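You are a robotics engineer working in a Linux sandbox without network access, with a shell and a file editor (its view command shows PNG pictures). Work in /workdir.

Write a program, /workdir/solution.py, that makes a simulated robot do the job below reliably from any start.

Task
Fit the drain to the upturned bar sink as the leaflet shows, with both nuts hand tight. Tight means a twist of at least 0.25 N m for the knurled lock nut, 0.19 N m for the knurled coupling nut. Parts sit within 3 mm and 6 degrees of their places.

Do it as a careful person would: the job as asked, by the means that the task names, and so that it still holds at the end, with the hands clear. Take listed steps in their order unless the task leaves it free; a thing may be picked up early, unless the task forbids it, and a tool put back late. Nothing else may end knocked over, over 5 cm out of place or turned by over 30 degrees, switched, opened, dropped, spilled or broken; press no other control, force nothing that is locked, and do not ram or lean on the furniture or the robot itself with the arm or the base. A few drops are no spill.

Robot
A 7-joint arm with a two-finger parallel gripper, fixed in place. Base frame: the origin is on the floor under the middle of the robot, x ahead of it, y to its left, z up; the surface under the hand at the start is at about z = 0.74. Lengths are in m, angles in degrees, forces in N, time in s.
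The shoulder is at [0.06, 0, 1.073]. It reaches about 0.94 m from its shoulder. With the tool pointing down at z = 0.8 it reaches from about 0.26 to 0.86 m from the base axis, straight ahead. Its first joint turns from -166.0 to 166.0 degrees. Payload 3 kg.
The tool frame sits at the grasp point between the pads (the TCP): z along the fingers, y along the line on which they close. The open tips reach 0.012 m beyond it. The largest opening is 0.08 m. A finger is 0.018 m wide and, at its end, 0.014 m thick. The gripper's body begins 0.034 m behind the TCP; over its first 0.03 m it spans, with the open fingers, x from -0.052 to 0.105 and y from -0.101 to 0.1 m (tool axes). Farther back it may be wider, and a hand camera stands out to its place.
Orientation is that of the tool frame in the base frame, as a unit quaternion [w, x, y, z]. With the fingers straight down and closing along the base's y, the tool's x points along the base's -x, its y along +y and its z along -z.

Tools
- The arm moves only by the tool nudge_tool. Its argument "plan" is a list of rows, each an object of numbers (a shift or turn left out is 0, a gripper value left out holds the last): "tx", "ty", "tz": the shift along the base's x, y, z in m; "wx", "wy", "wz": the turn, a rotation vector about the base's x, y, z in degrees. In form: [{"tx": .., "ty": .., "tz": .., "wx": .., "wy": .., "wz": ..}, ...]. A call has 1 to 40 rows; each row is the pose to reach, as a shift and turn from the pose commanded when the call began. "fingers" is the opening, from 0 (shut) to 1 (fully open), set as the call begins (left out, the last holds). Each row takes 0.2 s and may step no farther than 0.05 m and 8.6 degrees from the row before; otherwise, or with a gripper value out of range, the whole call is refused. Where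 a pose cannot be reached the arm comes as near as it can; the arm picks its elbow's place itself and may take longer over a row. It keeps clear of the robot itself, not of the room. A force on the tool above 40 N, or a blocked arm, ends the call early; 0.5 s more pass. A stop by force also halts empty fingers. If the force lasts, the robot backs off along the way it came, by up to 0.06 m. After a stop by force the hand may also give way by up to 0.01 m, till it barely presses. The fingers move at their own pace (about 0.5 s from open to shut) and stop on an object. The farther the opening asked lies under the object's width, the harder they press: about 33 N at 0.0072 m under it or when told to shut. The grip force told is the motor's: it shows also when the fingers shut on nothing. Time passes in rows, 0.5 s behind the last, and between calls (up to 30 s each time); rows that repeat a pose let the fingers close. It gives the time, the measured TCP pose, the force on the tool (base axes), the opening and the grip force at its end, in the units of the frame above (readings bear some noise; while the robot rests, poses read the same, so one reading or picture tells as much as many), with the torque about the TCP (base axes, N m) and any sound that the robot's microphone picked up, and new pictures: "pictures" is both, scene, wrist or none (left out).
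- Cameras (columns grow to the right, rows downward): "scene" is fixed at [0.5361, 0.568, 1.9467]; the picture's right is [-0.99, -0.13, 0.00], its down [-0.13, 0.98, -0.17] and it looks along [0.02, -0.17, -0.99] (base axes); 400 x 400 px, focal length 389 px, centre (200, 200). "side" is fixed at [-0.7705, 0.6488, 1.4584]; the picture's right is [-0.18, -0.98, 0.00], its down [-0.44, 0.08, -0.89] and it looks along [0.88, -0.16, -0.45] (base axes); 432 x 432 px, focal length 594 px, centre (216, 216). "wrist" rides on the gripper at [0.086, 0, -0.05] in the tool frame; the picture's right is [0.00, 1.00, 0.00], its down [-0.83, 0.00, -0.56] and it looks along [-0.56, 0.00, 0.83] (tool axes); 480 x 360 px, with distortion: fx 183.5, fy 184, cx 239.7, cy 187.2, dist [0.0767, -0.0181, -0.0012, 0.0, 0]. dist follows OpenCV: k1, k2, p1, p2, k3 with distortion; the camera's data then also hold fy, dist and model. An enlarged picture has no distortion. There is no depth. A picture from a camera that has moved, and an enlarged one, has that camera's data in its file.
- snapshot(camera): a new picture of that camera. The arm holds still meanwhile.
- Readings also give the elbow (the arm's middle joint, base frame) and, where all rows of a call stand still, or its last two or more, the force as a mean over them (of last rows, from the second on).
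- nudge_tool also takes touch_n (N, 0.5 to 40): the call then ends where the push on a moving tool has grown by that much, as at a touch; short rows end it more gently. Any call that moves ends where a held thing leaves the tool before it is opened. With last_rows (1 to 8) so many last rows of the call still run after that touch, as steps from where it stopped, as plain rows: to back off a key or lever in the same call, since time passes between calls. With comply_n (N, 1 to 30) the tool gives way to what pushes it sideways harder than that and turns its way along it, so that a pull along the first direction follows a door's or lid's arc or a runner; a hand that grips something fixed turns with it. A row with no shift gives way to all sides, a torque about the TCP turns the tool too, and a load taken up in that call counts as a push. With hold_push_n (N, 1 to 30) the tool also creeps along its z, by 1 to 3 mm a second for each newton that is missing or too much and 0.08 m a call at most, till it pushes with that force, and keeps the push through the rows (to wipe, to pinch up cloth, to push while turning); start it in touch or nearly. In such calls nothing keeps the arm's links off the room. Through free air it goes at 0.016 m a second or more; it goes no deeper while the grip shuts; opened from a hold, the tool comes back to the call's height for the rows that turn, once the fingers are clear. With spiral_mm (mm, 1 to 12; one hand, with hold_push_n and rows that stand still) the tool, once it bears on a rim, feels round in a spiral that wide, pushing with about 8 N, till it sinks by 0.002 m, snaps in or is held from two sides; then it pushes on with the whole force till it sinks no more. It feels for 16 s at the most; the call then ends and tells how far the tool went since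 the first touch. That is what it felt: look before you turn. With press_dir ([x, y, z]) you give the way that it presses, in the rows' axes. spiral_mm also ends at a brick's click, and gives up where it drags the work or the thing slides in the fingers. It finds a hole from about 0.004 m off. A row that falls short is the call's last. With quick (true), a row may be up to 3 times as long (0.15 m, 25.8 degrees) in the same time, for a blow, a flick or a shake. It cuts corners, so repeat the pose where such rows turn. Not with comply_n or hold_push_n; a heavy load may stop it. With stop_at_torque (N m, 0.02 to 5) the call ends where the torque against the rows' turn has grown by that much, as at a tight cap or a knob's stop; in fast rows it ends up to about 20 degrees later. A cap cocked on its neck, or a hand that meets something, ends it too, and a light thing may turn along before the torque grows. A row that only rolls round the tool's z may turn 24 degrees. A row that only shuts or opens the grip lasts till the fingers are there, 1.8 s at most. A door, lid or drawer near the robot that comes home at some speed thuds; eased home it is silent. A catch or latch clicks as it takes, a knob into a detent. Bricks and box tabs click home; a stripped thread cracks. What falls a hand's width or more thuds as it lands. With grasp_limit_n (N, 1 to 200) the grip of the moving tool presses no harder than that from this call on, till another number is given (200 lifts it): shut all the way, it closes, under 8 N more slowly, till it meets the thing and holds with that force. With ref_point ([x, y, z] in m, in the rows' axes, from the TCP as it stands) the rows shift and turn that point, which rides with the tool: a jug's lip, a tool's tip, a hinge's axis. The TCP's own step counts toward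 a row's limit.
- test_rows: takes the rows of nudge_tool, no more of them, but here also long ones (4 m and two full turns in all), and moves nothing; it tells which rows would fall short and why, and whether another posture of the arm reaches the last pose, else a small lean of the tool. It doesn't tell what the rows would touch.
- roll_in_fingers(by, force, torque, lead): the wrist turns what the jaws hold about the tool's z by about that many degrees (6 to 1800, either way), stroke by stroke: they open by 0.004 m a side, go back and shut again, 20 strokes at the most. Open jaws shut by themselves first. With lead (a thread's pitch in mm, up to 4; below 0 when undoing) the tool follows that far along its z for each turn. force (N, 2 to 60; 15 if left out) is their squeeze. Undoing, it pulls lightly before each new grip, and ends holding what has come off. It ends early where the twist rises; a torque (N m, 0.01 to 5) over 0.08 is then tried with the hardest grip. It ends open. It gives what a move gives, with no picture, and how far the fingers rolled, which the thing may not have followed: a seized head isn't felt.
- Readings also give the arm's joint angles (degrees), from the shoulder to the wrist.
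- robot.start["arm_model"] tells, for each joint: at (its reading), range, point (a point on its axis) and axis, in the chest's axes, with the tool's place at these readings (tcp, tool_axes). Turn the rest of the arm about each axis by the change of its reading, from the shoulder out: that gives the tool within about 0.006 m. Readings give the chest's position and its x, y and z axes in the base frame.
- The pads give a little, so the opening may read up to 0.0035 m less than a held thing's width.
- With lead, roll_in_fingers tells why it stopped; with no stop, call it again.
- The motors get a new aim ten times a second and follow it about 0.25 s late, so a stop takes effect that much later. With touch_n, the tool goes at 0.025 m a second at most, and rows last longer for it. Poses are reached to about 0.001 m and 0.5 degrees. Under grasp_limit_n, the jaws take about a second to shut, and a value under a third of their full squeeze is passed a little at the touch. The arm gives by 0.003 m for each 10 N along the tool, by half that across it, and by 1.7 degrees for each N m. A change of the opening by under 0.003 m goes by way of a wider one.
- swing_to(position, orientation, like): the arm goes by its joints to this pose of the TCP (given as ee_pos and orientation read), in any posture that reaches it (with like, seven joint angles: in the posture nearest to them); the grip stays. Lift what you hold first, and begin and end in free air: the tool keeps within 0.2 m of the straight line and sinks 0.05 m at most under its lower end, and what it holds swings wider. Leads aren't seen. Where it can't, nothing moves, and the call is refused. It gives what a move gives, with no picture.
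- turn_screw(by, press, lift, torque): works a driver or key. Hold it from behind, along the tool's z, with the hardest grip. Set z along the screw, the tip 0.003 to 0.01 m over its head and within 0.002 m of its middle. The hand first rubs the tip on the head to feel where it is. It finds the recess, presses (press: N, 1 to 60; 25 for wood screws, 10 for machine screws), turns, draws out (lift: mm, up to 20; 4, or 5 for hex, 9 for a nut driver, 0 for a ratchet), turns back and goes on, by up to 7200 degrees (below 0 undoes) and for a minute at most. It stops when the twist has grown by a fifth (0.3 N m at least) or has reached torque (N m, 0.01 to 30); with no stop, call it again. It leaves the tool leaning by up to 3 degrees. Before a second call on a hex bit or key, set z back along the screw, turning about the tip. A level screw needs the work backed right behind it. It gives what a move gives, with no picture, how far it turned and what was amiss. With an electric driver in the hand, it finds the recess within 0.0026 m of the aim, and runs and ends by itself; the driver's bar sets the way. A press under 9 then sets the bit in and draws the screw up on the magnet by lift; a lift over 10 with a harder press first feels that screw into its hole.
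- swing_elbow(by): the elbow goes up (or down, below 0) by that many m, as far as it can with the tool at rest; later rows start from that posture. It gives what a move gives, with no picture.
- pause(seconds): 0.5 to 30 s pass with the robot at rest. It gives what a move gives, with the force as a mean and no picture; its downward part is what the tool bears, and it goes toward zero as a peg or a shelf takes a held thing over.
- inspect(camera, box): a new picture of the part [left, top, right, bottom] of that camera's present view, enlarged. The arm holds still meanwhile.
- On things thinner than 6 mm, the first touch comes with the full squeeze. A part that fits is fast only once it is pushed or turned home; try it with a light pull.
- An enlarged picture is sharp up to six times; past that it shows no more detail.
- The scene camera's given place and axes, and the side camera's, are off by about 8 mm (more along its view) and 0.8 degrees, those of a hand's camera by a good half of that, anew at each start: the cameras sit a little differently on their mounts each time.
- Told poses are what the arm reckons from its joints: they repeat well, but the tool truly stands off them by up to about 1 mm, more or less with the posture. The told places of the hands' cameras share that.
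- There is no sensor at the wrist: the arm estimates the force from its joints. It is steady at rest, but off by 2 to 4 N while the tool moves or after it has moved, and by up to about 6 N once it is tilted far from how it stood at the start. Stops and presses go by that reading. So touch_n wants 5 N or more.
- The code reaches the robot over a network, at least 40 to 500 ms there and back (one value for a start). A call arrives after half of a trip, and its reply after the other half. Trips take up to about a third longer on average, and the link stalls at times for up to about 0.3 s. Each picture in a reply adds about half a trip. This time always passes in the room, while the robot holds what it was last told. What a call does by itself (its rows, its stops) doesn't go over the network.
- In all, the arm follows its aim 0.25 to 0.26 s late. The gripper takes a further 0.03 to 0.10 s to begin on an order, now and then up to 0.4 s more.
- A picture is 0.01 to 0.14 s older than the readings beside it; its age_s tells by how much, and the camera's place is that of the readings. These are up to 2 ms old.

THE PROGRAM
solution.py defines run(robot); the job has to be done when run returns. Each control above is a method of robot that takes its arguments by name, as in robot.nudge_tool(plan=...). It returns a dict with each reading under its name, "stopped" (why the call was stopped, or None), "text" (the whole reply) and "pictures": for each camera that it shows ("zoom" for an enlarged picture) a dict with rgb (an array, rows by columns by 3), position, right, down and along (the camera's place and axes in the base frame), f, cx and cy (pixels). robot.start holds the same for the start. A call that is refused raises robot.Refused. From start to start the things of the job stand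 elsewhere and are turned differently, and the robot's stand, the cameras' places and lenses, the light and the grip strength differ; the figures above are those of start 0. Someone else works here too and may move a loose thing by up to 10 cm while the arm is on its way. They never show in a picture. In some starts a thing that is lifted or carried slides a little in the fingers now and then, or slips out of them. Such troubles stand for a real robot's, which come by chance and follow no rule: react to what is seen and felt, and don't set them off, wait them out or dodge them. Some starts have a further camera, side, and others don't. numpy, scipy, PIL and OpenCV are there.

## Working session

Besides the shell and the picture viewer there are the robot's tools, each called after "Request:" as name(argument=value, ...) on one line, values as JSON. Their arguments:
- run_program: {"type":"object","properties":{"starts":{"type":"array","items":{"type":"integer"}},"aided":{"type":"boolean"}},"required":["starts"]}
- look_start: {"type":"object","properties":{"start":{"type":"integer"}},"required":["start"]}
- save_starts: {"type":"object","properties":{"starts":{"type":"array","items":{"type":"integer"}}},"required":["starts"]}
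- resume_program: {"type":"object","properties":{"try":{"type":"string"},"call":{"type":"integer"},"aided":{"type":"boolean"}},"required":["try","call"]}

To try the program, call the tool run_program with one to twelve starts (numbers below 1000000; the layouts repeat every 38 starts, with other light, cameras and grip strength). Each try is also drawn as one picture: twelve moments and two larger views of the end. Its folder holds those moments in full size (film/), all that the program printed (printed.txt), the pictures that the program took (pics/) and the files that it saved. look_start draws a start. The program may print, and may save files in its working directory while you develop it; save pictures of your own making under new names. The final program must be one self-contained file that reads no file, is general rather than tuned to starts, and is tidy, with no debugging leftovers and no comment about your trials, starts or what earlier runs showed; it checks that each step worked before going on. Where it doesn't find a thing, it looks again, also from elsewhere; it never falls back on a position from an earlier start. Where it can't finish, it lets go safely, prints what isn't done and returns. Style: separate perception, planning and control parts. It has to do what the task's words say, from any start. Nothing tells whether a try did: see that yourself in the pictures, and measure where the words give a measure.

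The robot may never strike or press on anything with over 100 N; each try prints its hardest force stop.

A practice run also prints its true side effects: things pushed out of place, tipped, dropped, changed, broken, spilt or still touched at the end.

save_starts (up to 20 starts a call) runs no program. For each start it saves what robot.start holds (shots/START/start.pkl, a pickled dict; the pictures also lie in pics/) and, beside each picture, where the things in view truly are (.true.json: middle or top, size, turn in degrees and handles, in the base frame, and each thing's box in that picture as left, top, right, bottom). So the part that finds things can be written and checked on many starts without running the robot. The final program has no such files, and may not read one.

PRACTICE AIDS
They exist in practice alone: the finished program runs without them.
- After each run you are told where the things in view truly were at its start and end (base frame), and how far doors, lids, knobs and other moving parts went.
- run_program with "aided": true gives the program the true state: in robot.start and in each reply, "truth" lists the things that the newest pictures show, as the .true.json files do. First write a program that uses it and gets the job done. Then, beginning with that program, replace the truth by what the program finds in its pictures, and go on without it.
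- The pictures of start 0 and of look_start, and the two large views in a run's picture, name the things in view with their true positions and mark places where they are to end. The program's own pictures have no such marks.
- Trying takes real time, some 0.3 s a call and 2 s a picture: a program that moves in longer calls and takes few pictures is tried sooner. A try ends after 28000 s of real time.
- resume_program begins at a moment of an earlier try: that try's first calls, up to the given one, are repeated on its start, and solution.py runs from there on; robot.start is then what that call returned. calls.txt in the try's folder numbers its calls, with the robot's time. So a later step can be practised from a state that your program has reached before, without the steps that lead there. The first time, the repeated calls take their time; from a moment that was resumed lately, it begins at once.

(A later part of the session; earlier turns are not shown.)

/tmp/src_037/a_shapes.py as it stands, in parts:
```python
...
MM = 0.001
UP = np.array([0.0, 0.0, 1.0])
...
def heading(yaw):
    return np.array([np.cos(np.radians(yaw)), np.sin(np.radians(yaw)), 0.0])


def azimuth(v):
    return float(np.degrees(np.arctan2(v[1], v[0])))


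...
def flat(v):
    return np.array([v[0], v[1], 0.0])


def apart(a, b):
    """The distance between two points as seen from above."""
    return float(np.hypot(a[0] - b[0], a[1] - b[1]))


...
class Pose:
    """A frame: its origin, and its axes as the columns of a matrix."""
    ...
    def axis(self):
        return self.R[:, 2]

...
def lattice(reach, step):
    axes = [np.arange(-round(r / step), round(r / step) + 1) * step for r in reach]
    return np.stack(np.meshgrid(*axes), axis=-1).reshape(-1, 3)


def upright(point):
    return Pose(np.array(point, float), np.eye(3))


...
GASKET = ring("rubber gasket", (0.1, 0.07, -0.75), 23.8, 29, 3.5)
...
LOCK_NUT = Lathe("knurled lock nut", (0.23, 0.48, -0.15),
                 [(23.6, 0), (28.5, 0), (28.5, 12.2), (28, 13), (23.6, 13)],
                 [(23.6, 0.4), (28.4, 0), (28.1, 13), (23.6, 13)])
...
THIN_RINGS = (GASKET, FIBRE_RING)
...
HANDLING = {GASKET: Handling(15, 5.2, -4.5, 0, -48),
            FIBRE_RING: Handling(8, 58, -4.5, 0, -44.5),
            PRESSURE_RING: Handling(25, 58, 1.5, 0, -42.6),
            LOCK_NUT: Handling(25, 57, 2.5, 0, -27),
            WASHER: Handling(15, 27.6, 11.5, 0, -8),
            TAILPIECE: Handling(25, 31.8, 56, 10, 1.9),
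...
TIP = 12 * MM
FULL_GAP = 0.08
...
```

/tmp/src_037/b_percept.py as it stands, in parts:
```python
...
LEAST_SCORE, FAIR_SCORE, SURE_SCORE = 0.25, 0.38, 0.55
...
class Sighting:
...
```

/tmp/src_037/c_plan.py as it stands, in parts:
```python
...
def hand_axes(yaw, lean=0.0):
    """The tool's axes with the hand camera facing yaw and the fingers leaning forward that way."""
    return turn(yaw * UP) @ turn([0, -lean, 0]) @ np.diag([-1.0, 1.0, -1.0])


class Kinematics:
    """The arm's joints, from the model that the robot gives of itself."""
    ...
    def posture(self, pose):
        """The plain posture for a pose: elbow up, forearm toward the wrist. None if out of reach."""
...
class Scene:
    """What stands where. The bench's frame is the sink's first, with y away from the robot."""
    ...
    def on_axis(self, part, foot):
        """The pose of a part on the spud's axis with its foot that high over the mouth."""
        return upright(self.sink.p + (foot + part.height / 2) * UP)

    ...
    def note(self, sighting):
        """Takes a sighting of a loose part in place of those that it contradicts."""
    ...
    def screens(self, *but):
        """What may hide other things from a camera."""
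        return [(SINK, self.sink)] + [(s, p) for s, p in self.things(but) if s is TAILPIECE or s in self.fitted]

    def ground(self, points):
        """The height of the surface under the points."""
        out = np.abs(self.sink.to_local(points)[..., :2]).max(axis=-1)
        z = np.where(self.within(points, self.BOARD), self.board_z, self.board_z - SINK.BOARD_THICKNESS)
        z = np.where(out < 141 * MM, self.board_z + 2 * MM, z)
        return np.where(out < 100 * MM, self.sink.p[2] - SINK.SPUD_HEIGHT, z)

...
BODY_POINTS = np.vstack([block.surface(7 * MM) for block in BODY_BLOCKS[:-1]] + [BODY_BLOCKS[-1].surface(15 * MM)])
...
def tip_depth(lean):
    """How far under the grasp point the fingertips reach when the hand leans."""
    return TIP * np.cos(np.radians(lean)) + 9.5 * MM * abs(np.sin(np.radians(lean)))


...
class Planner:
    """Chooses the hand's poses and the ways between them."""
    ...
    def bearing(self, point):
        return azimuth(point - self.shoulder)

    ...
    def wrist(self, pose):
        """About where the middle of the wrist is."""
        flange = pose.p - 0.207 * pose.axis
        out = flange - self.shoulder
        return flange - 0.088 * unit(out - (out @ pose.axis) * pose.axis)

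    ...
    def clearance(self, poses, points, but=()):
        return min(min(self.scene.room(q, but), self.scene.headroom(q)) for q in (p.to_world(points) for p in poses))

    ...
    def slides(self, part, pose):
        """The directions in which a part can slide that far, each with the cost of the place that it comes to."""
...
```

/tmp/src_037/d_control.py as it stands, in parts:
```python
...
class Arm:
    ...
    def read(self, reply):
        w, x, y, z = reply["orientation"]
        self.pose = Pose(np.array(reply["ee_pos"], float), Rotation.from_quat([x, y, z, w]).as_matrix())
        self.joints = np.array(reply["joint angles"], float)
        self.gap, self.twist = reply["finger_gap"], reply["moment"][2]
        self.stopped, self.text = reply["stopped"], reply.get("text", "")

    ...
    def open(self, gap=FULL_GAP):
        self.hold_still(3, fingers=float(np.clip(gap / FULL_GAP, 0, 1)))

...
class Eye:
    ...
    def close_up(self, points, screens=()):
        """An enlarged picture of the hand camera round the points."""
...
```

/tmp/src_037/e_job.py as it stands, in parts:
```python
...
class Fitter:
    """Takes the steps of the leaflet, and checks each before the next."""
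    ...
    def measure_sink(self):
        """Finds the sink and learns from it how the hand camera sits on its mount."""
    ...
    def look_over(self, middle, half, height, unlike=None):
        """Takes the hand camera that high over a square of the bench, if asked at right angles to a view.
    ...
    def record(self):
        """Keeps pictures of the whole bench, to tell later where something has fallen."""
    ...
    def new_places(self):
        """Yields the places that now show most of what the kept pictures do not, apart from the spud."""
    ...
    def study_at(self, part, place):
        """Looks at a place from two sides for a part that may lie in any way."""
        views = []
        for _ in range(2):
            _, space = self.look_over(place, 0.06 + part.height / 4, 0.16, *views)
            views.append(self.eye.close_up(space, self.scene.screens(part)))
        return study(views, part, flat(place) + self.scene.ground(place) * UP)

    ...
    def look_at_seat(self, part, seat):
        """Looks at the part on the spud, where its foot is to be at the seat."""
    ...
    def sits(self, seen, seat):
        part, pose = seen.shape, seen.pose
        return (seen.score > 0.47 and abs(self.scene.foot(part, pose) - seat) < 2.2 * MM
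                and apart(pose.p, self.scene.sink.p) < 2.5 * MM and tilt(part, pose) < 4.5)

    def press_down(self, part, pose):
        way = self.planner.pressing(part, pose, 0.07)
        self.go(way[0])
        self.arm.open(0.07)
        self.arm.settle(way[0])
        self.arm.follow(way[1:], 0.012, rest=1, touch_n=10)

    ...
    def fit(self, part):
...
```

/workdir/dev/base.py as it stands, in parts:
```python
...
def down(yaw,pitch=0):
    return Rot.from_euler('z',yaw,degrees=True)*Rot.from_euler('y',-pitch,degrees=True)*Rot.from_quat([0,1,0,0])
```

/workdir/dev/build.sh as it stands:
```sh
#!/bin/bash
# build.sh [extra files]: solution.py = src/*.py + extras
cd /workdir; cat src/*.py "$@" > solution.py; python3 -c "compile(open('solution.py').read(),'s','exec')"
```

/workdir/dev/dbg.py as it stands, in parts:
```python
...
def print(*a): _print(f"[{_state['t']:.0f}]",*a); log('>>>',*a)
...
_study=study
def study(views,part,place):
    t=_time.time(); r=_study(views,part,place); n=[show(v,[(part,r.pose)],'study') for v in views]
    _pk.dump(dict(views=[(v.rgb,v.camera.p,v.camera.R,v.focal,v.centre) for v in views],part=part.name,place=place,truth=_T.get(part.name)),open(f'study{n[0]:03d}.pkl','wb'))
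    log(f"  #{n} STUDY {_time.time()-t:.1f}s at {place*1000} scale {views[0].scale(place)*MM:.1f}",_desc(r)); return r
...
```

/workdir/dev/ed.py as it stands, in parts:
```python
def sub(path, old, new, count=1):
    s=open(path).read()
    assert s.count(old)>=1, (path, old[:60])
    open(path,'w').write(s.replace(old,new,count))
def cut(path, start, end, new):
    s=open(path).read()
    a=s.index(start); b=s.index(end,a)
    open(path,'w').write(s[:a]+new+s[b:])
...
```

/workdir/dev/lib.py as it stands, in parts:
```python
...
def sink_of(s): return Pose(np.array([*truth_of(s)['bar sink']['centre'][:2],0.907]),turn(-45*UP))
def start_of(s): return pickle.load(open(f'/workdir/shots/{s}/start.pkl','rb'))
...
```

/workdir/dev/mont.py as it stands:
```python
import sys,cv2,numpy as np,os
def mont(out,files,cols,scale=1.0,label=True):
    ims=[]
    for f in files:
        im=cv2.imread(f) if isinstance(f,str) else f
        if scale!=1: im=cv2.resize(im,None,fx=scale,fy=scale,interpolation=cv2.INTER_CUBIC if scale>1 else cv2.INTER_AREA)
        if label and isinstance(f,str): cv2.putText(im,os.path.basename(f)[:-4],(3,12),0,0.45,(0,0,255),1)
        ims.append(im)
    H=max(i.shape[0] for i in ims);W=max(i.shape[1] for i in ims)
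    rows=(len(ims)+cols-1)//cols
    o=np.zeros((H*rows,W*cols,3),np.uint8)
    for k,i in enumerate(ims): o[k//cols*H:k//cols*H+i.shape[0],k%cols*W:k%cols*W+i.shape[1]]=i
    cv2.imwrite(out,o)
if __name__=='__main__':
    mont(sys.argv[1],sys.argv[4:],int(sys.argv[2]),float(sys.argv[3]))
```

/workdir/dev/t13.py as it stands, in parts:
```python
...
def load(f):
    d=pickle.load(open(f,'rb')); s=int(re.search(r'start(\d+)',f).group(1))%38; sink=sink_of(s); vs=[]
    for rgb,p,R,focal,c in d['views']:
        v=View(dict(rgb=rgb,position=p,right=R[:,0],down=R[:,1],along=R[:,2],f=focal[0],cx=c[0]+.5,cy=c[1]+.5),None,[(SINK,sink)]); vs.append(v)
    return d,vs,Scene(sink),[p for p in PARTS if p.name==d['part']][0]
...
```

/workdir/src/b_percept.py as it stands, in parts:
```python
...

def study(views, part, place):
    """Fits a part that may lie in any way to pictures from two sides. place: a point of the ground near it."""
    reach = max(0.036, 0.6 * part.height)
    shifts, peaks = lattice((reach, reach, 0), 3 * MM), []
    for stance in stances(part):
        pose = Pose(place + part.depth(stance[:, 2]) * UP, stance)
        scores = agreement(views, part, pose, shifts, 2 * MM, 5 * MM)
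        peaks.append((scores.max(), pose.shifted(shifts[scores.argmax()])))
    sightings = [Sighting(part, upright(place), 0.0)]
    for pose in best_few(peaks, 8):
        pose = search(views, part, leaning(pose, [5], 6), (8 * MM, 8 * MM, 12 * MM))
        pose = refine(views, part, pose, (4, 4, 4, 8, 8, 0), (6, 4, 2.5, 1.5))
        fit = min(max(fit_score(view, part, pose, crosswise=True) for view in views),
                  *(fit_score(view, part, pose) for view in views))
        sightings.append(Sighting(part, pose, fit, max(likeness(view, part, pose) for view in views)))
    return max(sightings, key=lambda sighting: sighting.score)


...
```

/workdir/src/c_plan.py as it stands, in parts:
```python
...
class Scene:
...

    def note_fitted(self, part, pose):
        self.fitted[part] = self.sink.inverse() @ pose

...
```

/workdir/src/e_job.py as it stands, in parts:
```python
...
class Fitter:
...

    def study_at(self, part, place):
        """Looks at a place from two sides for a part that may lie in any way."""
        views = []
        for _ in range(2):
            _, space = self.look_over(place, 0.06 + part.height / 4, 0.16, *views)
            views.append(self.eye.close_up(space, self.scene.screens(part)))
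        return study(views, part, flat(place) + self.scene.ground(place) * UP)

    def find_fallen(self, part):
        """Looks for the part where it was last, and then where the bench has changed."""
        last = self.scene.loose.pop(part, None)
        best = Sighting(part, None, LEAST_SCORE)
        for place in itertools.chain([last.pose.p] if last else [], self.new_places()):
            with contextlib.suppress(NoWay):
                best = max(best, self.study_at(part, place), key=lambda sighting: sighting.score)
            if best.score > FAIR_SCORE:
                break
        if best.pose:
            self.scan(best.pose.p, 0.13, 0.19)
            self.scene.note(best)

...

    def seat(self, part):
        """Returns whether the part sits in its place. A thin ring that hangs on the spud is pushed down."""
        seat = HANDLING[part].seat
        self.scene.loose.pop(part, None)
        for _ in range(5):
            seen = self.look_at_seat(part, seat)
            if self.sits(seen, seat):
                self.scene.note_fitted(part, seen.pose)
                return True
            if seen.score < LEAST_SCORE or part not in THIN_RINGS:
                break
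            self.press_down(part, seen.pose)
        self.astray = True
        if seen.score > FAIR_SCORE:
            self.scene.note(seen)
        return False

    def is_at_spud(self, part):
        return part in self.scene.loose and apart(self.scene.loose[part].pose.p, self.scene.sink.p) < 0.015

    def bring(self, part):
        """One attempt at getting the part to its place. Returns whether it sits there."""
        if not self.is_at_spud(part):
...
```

View /workdir/runs/038_start81/film.png

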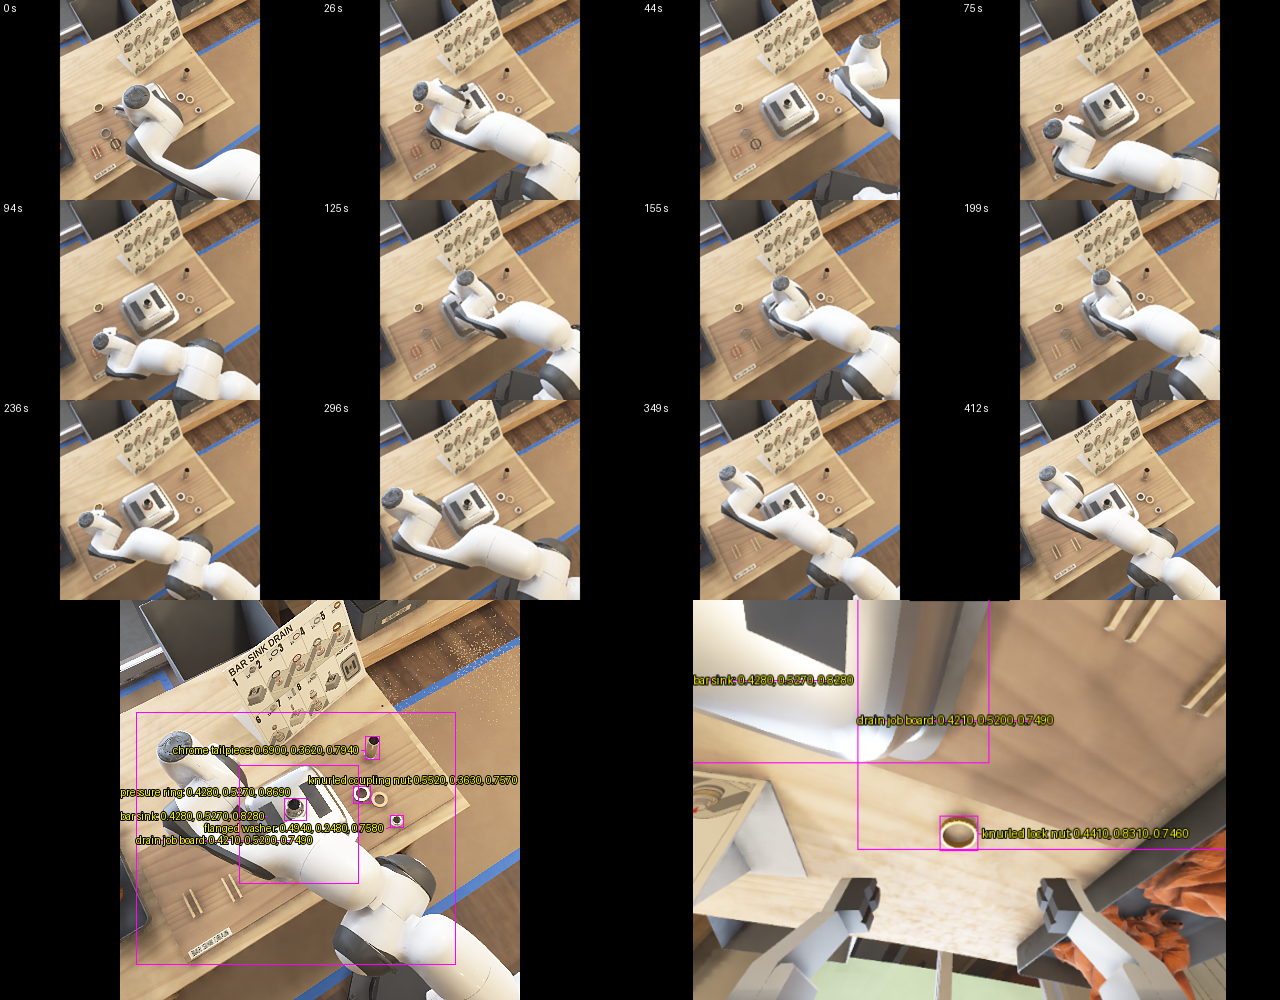

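```bash
cd /workdir/dev && cat lib.py | head -40; cat > t20.py <<'E'
from lib import *
import time
np.set_printoptions(precision=1,suppress=True)
s=5
st=start_of(s); K=Kinematics(st); sc=Scene(sink_of(s)); P=Planner(K,sc)
print(sc.sink.p, K.low,K.high)
part=LOCK_NUT; pose=upright([0.441,0.831,0.7465]); sc.note(Sighting(part,pose,1))
print([(round(c,1),round(azimuth(w))) for c,w in P.slides(part,pose)], P.bearing(pose.p))
way=-heading(P.bearing(pose.p))
tip=flat(pose.p)+8*MM*way+0.741*UP
res=[]
for spin in range(-105,196,15):
  for lean in range(-70,61,5):
    for side in (-1,1):
      R=hand_axes(P.bearing(pose.p)+spin,lean)
      finger=flat(R@[0,side*(FULL_GAP/2+7*MM),TIP])-tip_depth(lean)*UP
      h=Pose(tip-finger,R)
      res.append((np.linalg.norm(P.wrist(h)-P.shoulder)*1000,spin,lean,side,P.clearance([h],BODY_POINTS)*1000,h))
res.sort(key=lambda r:r[0])
for r in res[:40]: print(np.array(r[:5]),K.posture(r[5]))
E
python3 t20.py
```

```text
import sys,glob,pickle,json,os
sys.path.insert(0,'/workdir/dev')
from mont import mont
for _f in sorted(glob.glob('/workdir/src/*.py')): exec(compile(open(_f).read(),_f,'exec'))
np.set_printoptions(precision=4,suppress=True,linewidth=200)
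def draw(view,items,scale=1):
    im=cv2.resize(view.rgb[...,::-1],None,fx=scale,fy=scale,interpolation=cv2.INTER_CUBIC)
    for shape,pose in items:
        for p in visible_outline(view,shape,pose,2*MM)[1]: cv2.circle(im,tuple(np.round(((p+.5)*scale-.5)*8).astype(int)),5,(0,255,0),-1,cv2.LINE_AA,3)
    return im
def loadpic(path):
    j=json.load(open(path[:-4]+'.json')); j['rgb']=cv2.imread(path)[...,::-1].copy(); return j
def truth_of(s):
    t={}
    for f in glob.glob(f'/workdir/shots/{s}/pics/*.true.json'):
        for x in json.load(open(f))['things']: t[x['name']]=x
    if 'bar sink' not in t: t['bar sink']=dict(centre=list(np.array(t['rubber gasket']['centre'][:2])+[0.2263,-0.1273])+[0.828],yaw=-45)
    return t
def sink_of(s): return Pose(np.array([*truth_of(s)['bar sink']['centre'][:2],0.907]),turn(-45*UP))
def start_of(s): return pickle.load(open(f'/workdir/shots/{s}/start.pkl','rb'))
def load_data(s):
    d=pickle.load(open(f'/workdir/runs/018_start{s}/data.pkl','rb'))
    d['mount']=Pose(*d['mount']); d['sink']=Pose(*d['sink']); return d
DS=[1,5,10,11,13,17,25,32,3,22,29,36]
[0.4 0.5 0.9] [-160.  -95. -160.   10. -160.  -29. -205.] [160.  95. 160. 170. 160. 175. 115.]
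[(29.5, -45), (32.6, -15), (35.4, 15), (37.1, 45), (37.3, 75), (36.1, 105), (33.7, 135), (30.6, 165), (27.1, -75), (34.1, 0)] 65.38331967138339
[705.5 150.  -70.   -1.  -96.3] [ 80.9  89.8 -43.5  41.7 -69.6  15.4 -52.9]
[705.6 150.  -65.   -1.  -85.8] [ 79.3  88.5 -40.4  42.6 -60.2  13.  -65.3]
[706.1 -30.   60.    1.  -77.7] [ 74.8  85.8 -29.1  42.5 -59.8  14.3 103.4]
[706.1  30.   60.   -1.  -75.9] [  56.    85.8   29.1   42.5   59.8   14.3 -103.4]
[706.1 150.  -60.   -1.  -77.7] [ 74.8  85.8 -29.1  42.5 -59.8  14.4 -76.6]
[707.2 -30.   55.    1.  -66.1] [ 70.4  84.1 -18.3  42.1 -58.3  16.8  92. ]
[707.2 150.  -55.   -1.  -66.1] [ 70.4  84.1 -18.3  42.1 -58.3  16.8 -88. ]
[707.2  30.   55.   -1.  -58.4] [ 60.4  84.1  18.3  42.1  58.3  16.8 -92. ]
[709.1 -30.   50.    1.  -58.3] [ 67.9  83.7 -12.   41.5 -51.4  19.1  79.8]
[709.1  30.   50.   -1.  -51.8] [ 62.8  83.7  12.   41.5  51.4  19.1 -79.8]
[709.1 150.  -50.   -1.  -58.3] [  67.9   83.7  -12.    41.5  -51.4   19.1 -100.2]
[ 710.4  135.   -65.    -1.  -102.5] [ 71.4  85.1  -7.3  38.8 -81.2  40.3 -66.8]
[710.7  45.   60.   -1.  -81.1] [  60.3   84.5    6.4   38.8   74.4   38.4 -106.7]
[710.7 -45.   60.    1.  -97.5] [ 70.5  84.5  -6.4  38.9 -74.4  38.4 106.7]
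[710.7 135.  -60.   -1.  -97.5] [ 70.5  84.5  -6.4  38.8 -74.4  38.5 -73.4]
[ 711.1  135.   -70.    -1.  -107.6] [ 72.4  86.3  -8.1  38.1 -87.1  42.9 -61.2]
[711.8 -45.   55.    1.  -88.9] [ 70.2  84.4  -7.   38.2 -65.1  37.   99. ]
[711.8 135.  -55.   -1.  -88.9] [ 70.2  84.4  -7.   38.2 -65.1  37.  -81. ]
[711.8  45.   55.   -1.  -66.7] [ 60.6  84.4   7.   38.2  65.1  37.  -99. ]
[712.  -30.   45.    1.  -46.2] [ 67.6  84.3 -10.4  40.1 -38.9  21.8  66.9]
[712.   30.   45.   -1.  -42.9] [ 63.1  84.3  10.4  40.1  38.9  21.8 -66.9]
[712.  150.  -45.   -1.  -46.2] [  67.6   84.3  -10.4   40.1  -38.9   21.8 -113.1]
[713.8  45.   50.   -1.  -51.8] [ 60.9  85.    7.3  36.5  55.   36.7 -90.4]
[713.8 -45.   50.    1.  -83.7] [ 69.9  85.   -7.3  36.5 -55.1  36.7  90.4]
[713.8 135.  -50.   -1.  -83.7] [ 69.9  85.   -7.3  36.5 -55.1  36.7 -89.6]
[716.3 -15.   50.    1.  -64.6] [ 67.8  90.3 -17.3  36.4 -14.5   6.5  38.8]
[716.3  15.   50.   -1.  -49.8] [ 63.   90.3  17.3  36.4  14.5   6.5 -38.8]
[716.3 165.  -50.   -1.  -64.6] [  67.8   90.3  -17.3   36.4  -14.5    6.5 -141.2]
[716.3 195.  -50.    1.  -17.9] [  57.8   92.    27.    37.1  -10.3    6.1 -205. ]
[716.3 -30.   40.    1.  -31.7] [ 67.2  86.3  -8.7  35.4 -28.2  27.   55.6]
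[716.3  30.   40.   -1.  -33.7] [ 63.6  86.3   8.7  35.3  28.2  27.  -55.6]
[716.3 150.  -40.   -1.   -2.6] [  67.2   86.3   -8.7   35.3  -28.2   27.  -124.4]
[716.6  15.   55.   -1.  -58.4] [ 60.5  92.9  27.   35.8  13.2   1.3 -47.1]
[716.6 165.  -55.   -1.  -75.3] [  70.3   92.9  -27.1   35.8  -13.2    1.3 -132.8]
[716.6 195.  -55.    1.  -33.6] None
[716.6 -15.   55.    1.  -75.3] [ 70.3  92.9 -27.1  35.8 -13.2   1.3  47.1]
[716.8 -45.   45.    1.  -78.9] [ 69.4  87.   -7.   32.3 -45.   38.5  81.1]
[716.8  45.   45.   -1.  -42.9] [ 61.4  87.    7.   32.3  45.   38.5 -81.1]
[716.8 135.  -45.   -1.  -78.9] [ 69.4  87.   -7.   32.3 -45.   38.5 -98.9]
[717.7 -15.   45.    1.  -44. ] [ 65.7  89.9 -10.2  33.9 -14.4  13.5  32. ]
```

```bash
cd /workdir/dev && sed -i 's/for r in res\[:40\]/for r in [r for r in res if r[4]>2][:20]/; s/range(-105,196,15)/range(-105,196,5)/' t20.py && python3 t20.py
```

```text
[0.4 0.5 0.9] [-160.  -95. -160.   10. -160.  -29. -205.] [160.  95. 160. 170. 160. 175. 115.]
[(29.5, -45), (32.6, -15), (35.4, 15), (37.1, 45), (37.3, 75), (36.1, 105), (33.7, 135), (30.6, 165), (27.1, -75), (34.1, 0)] 65.38331967138339
[713.  155.  -45.   -1.    2.5] [  67.1   85.3  -11.3   39.5  -32.7   17.7 -122.1]
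[717.  155.  -40.   -1.    9.3] [  66.4   87.3   -8.4   34.4  -23.6   24.1 -133.1]
[718.7 160.  -40.   -1.    2.6] None
[721.  190.  -45.    1.   10.7] None
[721.  195.  -40.    1.   17.7] None
[722.1 150.  -35.   -1.    4.7] None
[722.7 155.  -35.   -1.   14.4] None
[724.  185.  -50.    1.    3.7] None
[724.1 190.  -40.    1.   17.7] None
[724.2 160.  -35.   -1.    5.6] None
[724.6 185.  -45.    1.   10.7] None
[726.5 195.  -35.    1.   23.7] None
[727.6 185.  -40.    1.   17.7] None
[727.9 180.  -50.    1.    3.7] None
[728.5 180.  -45.    1.   10.7] None
[729.4 170.  -35.   -1.    4.5] None
[729.4 190.  -35.    1.   23.7] None
[729.4 150.  -30.   -1.   12.6] None
[730.2 155.  -30.   -1.   17.9] None
[731.5 180.  -40.    1.   17.7] None
```

```bash
cd /workdir && sed -n '58,125p' runs/038_start86/calls.txt | cut -c1-110; cat dev/ed.py; cat dev/flip.py; ls dev
```

```text
58 98.4 s nudge_tool
59 98.4 s inspect
60 98.7 s inspect
61 100.1 s nudge_tool
62 101.2 s nudge_tool
63 102.4 s nudge_tool
64 104.0 s nudge_tool
65 105.3 s nudge_tool
66 106.5 s nudge_tool
67 107.7 s nudge_tool
68 109.2 s nudge_tool
69 109.3 s inspect
70 109.5 s inspect
71 109.7 s inspect
72 113.0 s nudge_tool
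73 114.3 s nudge_tool
74 115.5 s nudge_tool
75 121.1 s nudge_tool
76 122.7 s nudge_tool
77 124.0 s nudge_tool
78 124.1 s inspect
79 124.3 s inspect
80 124.5 s inspect
81 126.0 s nudge_tool
82 127.2 s nudge_tool
83 128.4 s nudge_tool
84 129.5 s nudge_tool
85 133.5 s nudge_tool
86 134.9 s nudge_tool
87 135.8 s nudge_tool
88 137.0 s nudge_tool
89 138.3 s nudge_tool
90 138.4 s inspect
91 138.6 s inspect
92 138.8 s inspect
93 140.4 s nudge_tool
94 141.6 s nudge_tool
95 142.8 s nudge_tool
96 143.9 s nudge_tool
97 145.1 s nudge_tool
98 149.8 s nudge_tool
99 151.2 s nudge_tool
100 152.6 s nudge_tool
101 152.6 s inspect
102 152.8 s inspect
103 153.1 s inspect
104 157.9 s nudge_tool
105 158.0 s inspect
106 162.2 s nudge_tool
107 162.3 s inspect
108 166.8 s nudge_tool
109 167.7 s swing_elbow
110 167.7 s inspect
111 171.2 s nudge_tool
112 171.2 s inspect
113 171.3 s inspect
114 177.2 s inspect
115 177.7 s inspect
116 178.4 s inspect
117 179.0 s inspect
118 185.1 s nudge_tool
119 185.1 s inspect
120 185.2 s inspect
121 190.8 s inspect
122 191.3 s inspect
123 191.7 s inspect
124 192.2 s inspect
125 192.4 s inspect
def sub(path, old, new, count=1):
    s=open(path).read()
    assert s.count(old)>=1, (path, old[:60])
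    open(path,'w').write(s.replace(old,new,count))
def cut(path, start, end, new):
    s=open(path).read()
    a=s.index(start); b=s.index(end,a)
    open(path,'w').write(s[:a]+new+s[b:])
A,P,C,D,J=['/workdir/src/'+n for n in ('a_shapes.py','b_percept.py','c_plan.py','d_control.py','e_job.py')]


# ---- development: the washer is turned over on purpose ----
_FL=Pose(np.zeros(3),turn([180,0,0])); _ebw=examine_both_ways; _st=study
def examine_both_ways(view,part,poses,reach):
    a=examine(view,part,poses,reach); b=examine(view,part,[a.pose@_FL],[3*MM]*3)
    log('  BOTH',part.name,f"tilt {tilt(part,a.pose):.0f}: {a.fit:.2f}   tilt {tilt(part,b.pose):.0f}: {b.fit:.2f}  truth",_T.get(part.name,{}).get('tilt'))
    if _state.get('flip') and part is WASHER: return a
    return _ebw(view,part,poses,reach)
def study(views,part,place):
    r=_st(views,part,place)
    if _state.get('flip') and r.pose.axis@_state['axis']<0: r.pose=r.pose@_FL
    return r
def _run(robot):
    f=Fitter(robot); f.measure_sink(); f.record(); part=f.part=WASHER; f.locate(part)
    f.scene.loose[part].pose=f.scene.loose[part].pose@_FL; _state['flip']=True; f.take_stock()
    for _ in range(4):
        f.pick(part); log('GAP',f.arm.gap,_T[part.name].get('tilt'))
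        f.set_up(part); _state['axis']=f.scene.loose[part].pose.axis; f.astray=True; f.locate(part)
        print('tilt',tilt(part,f.scene.loose[part].pose),_T[part.name].get('tilt'))
        if tilt(part,f.scene.loose[part].pose)<20: break
    _state['flip']=False; _state['rng']=0
    f.locate(part); print('seen',tilt(part,f.scene.loose[part].pose))
    for _ in range(8):
        try:
            if f.bring(part): break
        except Failure as e: print(e); f.let_go(e)
    print('end',_T[part.name].get('tilt'))
    f.fit(TAILPIECE)
a.png
b.png
base.py
build.sh
cal0.pkl
dbg.py
drop.py
ed.py
exp1.py
exp2.py
exp3.py
exp4.py
exp5.py
exp6.py
exp7.py
exp8.py
exp9.py
fit0.py
fit1.py
flip.py
lay.py
lg.sh
lib.py
mont.py
prof.py
prof2.py
resume.py
scenes0.png
scenes1.png
sheet0.py
starts.txt
t1.py
t10.py
t11.py
t12.py
t13.py
t14.py
t15.py
t2.py
t20.py
t3.py
t4.py
t5.py
t6.py
t7.py
t8.py
t9.py
topple.py
topple2.py
tw.py
x1.py
```

```bash
cd /workdir && cat dev/resume.py; python3 - <<'E'
exec(open('dev/ed.py').read())
sub(P,'''def study(views, part, place):
    """Fits a part that may lie in any way to pictures from two sides. place: a point of the ground near it."""
    reach = max(0.036, 0.6 * part.height)
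    shifts, peaks = lattice((reach, reach, 0), 3 * MM), []
''','''def study(views, part, place, reach):
    """Fits a part that may lie in any way to pictures from two sides. What it rests on is within reach of the place."""
    shifts, peaks = lattice(reach, 3 * MM), []
''')
cut(J,'    def study_at(self','    def find_fallen','''    def study_at(self, part, place, reach):
        """Looks at a place from two sides for a part that may lie in any way."""
        views = []
        for _ in range(2):
            _, space = self.look_over(place, 0.06 + part.height / 4, 0.16, *views)
            views.append(self.eye.close_up(space, self.scene.screens(part)))
        return study(views, part, place, reach)

''')
sub(J,'''        best = Sighting(part, None, LEAST_SCORE)
        for place in itertools.chain([last.pose.p] if last else [], self.new_places()):
            with contextlib.suppress(NoWay):
                best = max(best, self.study_at(part, place), key=lambda sighting: sighting.score)
''','''        best, reach = Sighting(part, None, LEAST_SCORE), max(0.036, 0.6 * part.height)
        for place in itertools.chain([last.pose.p] if last else [], self.new_places()):
            with contextlib.suppress(NoWay):
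                seen = self.study_at(part, flat(place) + self.scene.ground(place) * UP, (reach, reach, 0))
                best = max(best, seen, key=lambda sighting: sighting.score)
''')
cut(J,'    def seat(self','    def is_at_spud','''    def seat(self, part):
        """Returns whether the part sits in its place. A thin ring that hangs round the spud is pushed down."""
        seat, entry = HANDLING[part].seat, HANDLING[part].entry
        self.scene.loose.pop(part, None)
        for _ in range(5):
            seen = self.look_at_seat(part, seat)
            if seen.score < SURE_SCORE and not self.sits(seen, seat):
                with contextlib.suppress(NoWay):
                    seen = self.study_at(part, self.scene.sink.p + (seat + entry) / 2 * UP,
                                         (0.021, 0.021, (entry - seat) / 2))
            if self.sits(seen, seat):
                self.scene.note_fitted(part, seen.pose)
                return True
            if seen.score < LEAST_SCORE or part not in THIN_RINGS or not self.scene.is_round_spud(part, seen.pose):
                break
            self.press_down(part, seen.pose)
        self.astray = True
        if seen.score > FAIR_SCORE:
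            self.scene.note(seen)
        return False

''')
sub(C,'''    def note_fitted(self''','''    def is_round_spud(self, part, pose):
        """Whether a ring's hole, seen from above, goes all round the spud's mouth."""
        return part.bore * abs(pose.axis[2]) - apart(pose.p, self.sink.p) > 15.5 * MM

    def note_fitted(self''')
s=open('dev/dbg.py').read()
s=s.replace("def study(views,part,place):\n    t=_time.time(); r=_study(views,part,place)","def study(views,part,place,reach):\n    t=_time.time(); r=_study(views,part,place,reach)")
open('dev/dbg.py','w').write(s)
E
cat > dev/x2.py <<'E'


def _run(robot):
    robot.start.setdefault('arm_model',_pk.load(open('/workdir/shots/10/start.pkl','rb'))['arm_model']) if 0 else None
    f=Fitter(robot); f.measure_sink(); f.record(); f.part=GASKET
    f.scene.note(Sighting(GASKET,f.scene.on_axis(GASKET,0),0.0))
    f.fit(GASKET); print('done')
E
bash dev/build.sh dev/dbg.py dev/x2.py
```

```text
# ---- development: resume helper ----
def revive(robot, mount, sink, fitted):
    f=Fitter(robot); f.eye.mount=Pose(np.array(mount[0])*MM,turn(mount[1]))
    f.scene=Scene(Pose(np.array(sink)*MM,turn(-45*UP))); f.planner=Planner(f.arm.kinematics,f.scene)
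    for p in fitted: f.scene.note_fitted(p,f.scene.on_axis(p,TIGHT_SEAT.get(p,HANDLING[p].seat)))
    return f
```

Request:
resume_program(try="038_start86", call=68, aided=true)

```text
start 86: the program crashed; ended at 733 s after 396 calls; force stops 0; side effects: none; picture: runs/039_start86/film.png
truly, at the start (base frame, m): rubber gasket middle [0.131, 0.513, 0.759], turned -45.0 degrees; fibre friction ring middle [0.067, 0.605, 0.758], turned -45.0 degrees; pressure ring middle [0.255, 0.719, 0.752], turned -50.0 degrees; flanged washer middle [0.527, 0.059, 0.758], turned 151.0 degrees; chrome tailpiece middle [0.547, 0.189, 0.794], turned 144.0 degrees; knurled lock nut middle [0.139, 0.658, 0.755], turned -19.0 degrees; knurled coupling nut middle [0.381, 0.136, 0.757], turned -100.0 degrees; bar sink middle [0.357, 0.385, 0.828], turned -45.0 degrees; drain job board middle [0.35, 0.378, 0.749], turned -45.0 degrees
truly, at the end (base frame, m): rubber gasket middle [0.354, 0.382, 0.897], turned -67.0 degrees; fibre friction ring middle [0.067, 0.605, 0.758], turned -45.0 degrees; pressure ring middle [0.255, 0.719, 0.752], turned -50.0 degrees; flanged washer middle [0.527, 0.059, 0.758], turned 151.0 degrees; chrome tailpiece middle [0.547, 0.189, 0.794], turned 144.0 degrees; knurled lock nut middle [0.139, 0.658, 0.755], turned -19.0 degrees; knurled coupling nut middle [0.381, 0.136, 0.757], turned -100.0 degrees; bar sink middle [0.357, 0.385, 0.828], turned -45.0 degrees; drain job board middle [0.35, 0.378, 0.749], turned -45.0 degrees; drain leaflet middle [0.724, 0.573, 0.873], turned -49.0 degrees
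[189] The rubber gasket: it is not to be seen.
[250] The rubber gasket: there is no way to take it or to shove it to a better place.
[267] The rubber gasket: it is not to be seen.
[328] The rubber gasket: there is no way to take it or to shove it to a better place.
[344] The rubber gasket: there is no way to take it or to shove it to a better place.
[362] The rubber gasket: it is not to be seen.
[429] The rubber gasket: there is no way to take it or to shove it to a better place.
[449] The rubber gasket: there is no way to take it or to shove it to a better place.
[469] The rubber gasket: there is no way to take it or to shove it to a better place.
[532] The rubber gasket: there is no way to take it or to shove it to a better place.
[547] The rubber gasket: there is no way to take it or to shove it to a better place.
[566] The rubber gasket: it is not to be seen.
[630] The rubber gasket: there is no way to take it or to shove it to a better place.
[647] The rubber gasket: it is not to be seen.
[710] The rubber gasket: there is no way to take it or to shove it to a better place.
[726] The rubber gasket: there is no way to take it or to shove it to a better place.
Traceback (most recent call last):
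  File "solution.py", line 2050, in run
    try: _run(robot)
         ~~~~^^^^^^^
  File "solution.py", line 2059, in _run
    f.fit(GASKET); print('done')
    ~~~~~^^^^^^^^
  File "solution.py", line 1850, in fit
    raise Failure(f"the {part.name} could not be fitted")
<run_path>.Failure: the rubber gasket could not be fitted
```

Request:
resume_program(try="038_start86", call=77, aided=true)

```text
start 86: the program ran to its end; ended at 505 s after 244 calls; force stops 0; side effects: none; picture: runs/040_start86/film.png
truly, at the start (base frame, m): rubber gasket middle [0.131, 0.513, 0.759], turned -45.0 degrees; fibre friction ring middle [0.067, 0.605, 0.758], turned -45.0 degrees; pressure ring middle [0.255, 0.719, 0.752], turned -50.0 degrees; flanged washer middle [0.527, 0.059, 0.758], turned 151.0 degrees; chrome tailpiece middle [0.547, 0.189, 0.794], turned 144.0 degrees; knurled lock nut middle [0.139, 0.658, 0.755], turned -19.0 degrees; knurled coupling nut middle [0.381, 0.136, 0.757], turned -100.0 degrees; bar sink middle [0.357, 0.385, 0.828], turned -45.0 degrees; drain job board middle [0.35, 0.378, 0.749], turned -45.0 degrees
truly, at the end (base frame, m): rubber gasket middle [0.358, 0.385, 0.861], turned 37.0 degrees; fibre friction ring middle [0.067, 0.605, 0.758], turned -45.0 degrees; pressure ring middle [0.255, 0.719, 0.752], turned -50.0 degrees; flanged washer middle [0.527, 0.059, 0.758], turned 151.0 degrees; chrome tailpiece middle [0.547, 0.189, 0.794], turned 144.0 degrees; knurled lock nut middle [0.139, 0.658, 0.755], turned -19.0 degrees; knurled coupling nut middle [0.381, 0.136, 0.757], turned -100.0 degrees; bar sink middle [0.357, 0.385, 0.828], turned -45.0 degrees; drain job board middle [0.35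, 0.378, 0.749], turned -45.0 degrees; drain leaflet middle [0.724, 0.573, 0.873], turned -49.0 degrees
[222] The rubber gasket: it slipped out of the fingers.
[258] The rubber gasket: it slipped out of the fingers.
[272] The rubber gasket: it is not to be seen.
[336] The rubber gasket: it is not to be seen.
[420] The rubber gasket: it slipped out of the fingers.
[435] The rubber gasket: it is not to be seen.
[504] done
```

Request:
resume_program(try="038_start86", call=100, aided=true)

```text
start 86: the program crashed; ended at 2668 s after 1232 calls; force stops 2, the hardest at 46 N; side effects: ct tub was pushed out of place; dr gasket is still touched; picture: runs/041_start86/film.png
truly, at the start (base frame, m): rubber gasket middle [0.131, 0.513, 0.759], turned -45.0 degrees; fibre friction ring middle [0.067, 0.605, 0.758], turned -45.0 degrees; pressure ring middle [0.255, 0.719, 0.752], turned -50.0 degrees; flanged washer middle [0.527, 0.059, 0.758], turned 151.0 degrees; chrome tailpiece middle [0.547, 0.189, 0.794], turned 144.0 degrees; knurled lock nut middle [0.139, 0.658, 0.755], turned -19.0 degrees; knurled coupling nut middle [0.381, 0.136, 0.757], turned -100.0 degrees; bar sink middle [0.357, 0.385, 0.828], turned -45.0 degrees; drain job board middle [0.35, 0.378, 0.749], turned -45.0 degrees
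truly, at the end (base frame, m): rubber gasket middle [0.168, 0.789, 0.886], turned -37.0 degrees; fibre friction ring middle [0.067, 0.605, 0.758], turned -45.0 degrees; pressure ring middle [0.186, 0.853, 0.744], turned -55.0 degrees; flanged washer middle [0.527, 0.059, 0.758], turned 151.0 degrees; chrome tailpiece middle [0.547, 0.19, 0.794], turned 144.0 degrees; knurled lock nut middle [0.042, 0.716, 0.752], turned 42.0 degrees; knurled coupling nut middle [0.379, 0.132, 0.757], turned -103.0 degrees; bar sink middle [0.202, 0.8, 0.825], turned -51.0 degrees; crew t-shirt middle [-0.045, 0.945, 0.785], its own corners (two of the hem, then the upper outer ends) [[0.059, 1.03, 0.746], [-0.039, 0.928, 0.746], [-0.036, 1.086, 0.747], [0.055, 0.951, 0.746]], the middle of its top edge [-0.169, 0.89, 0.753], 14% lying open; washing tray middle [0.056, 1.045, 0.766], turned -52.0 degrees; crew t-shirt middle [0.156, 1.147, 0.785], its own corners (two of the hem, then the upper outer ends) [[0.052, 1.06, 0.746], [0.15, 1.163, 0.746], [0.146, 1.005, 0.748], [0.056, 1.14, 0.745]], the middle of its top edge [0.28, 1.201, 0.754], 14% lying open
[275] The rubber gasket: it slipped out of the fingers.
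[337] The rubber gasket: it cannot be made out in the fingers.
[524] The rubber gasket: it is not to be seen.
[693] The rubber gasket: it is not to be seen.
[846] The rubber gasket: it is not to be seen.
[1023] The rubber gasket: it is not to be seen.
[1186] The rubber gasket: it is not to be seen.
[1354] The rubber gasket: it is not to be seen.
[1506] The rubber gasket: it is not to be seen.
[1668] The rubber gasket: it is not to be seen.
[1841] The rubber gasket: it is not to be seen.
[2026] The rubber gasket: it is not to be seen.
[2199] The rubber gasket: it is not to be seen.
[2370] The rubber gasket: it is not to be seen.
[2559] The rubber gasket: it is not to be seen.
[2667] The rubber gasket: the arm was stopped on its way.
Traceback (most recent call last):
  File "solution.py", line 2050, in run
    try: _run(robot)
         ~~~~^^^^^^^
  File "solution.py", line 2059, in _run
    f.fit(GASKET); print('done')
    ~~~~~^^^^^^^^
  File "solution.py", line 1850, in fit
    raise Failure(f"the {part.name} could not be fitted")
<run_path>.Failure: the rubber gasket could not be fitted
```

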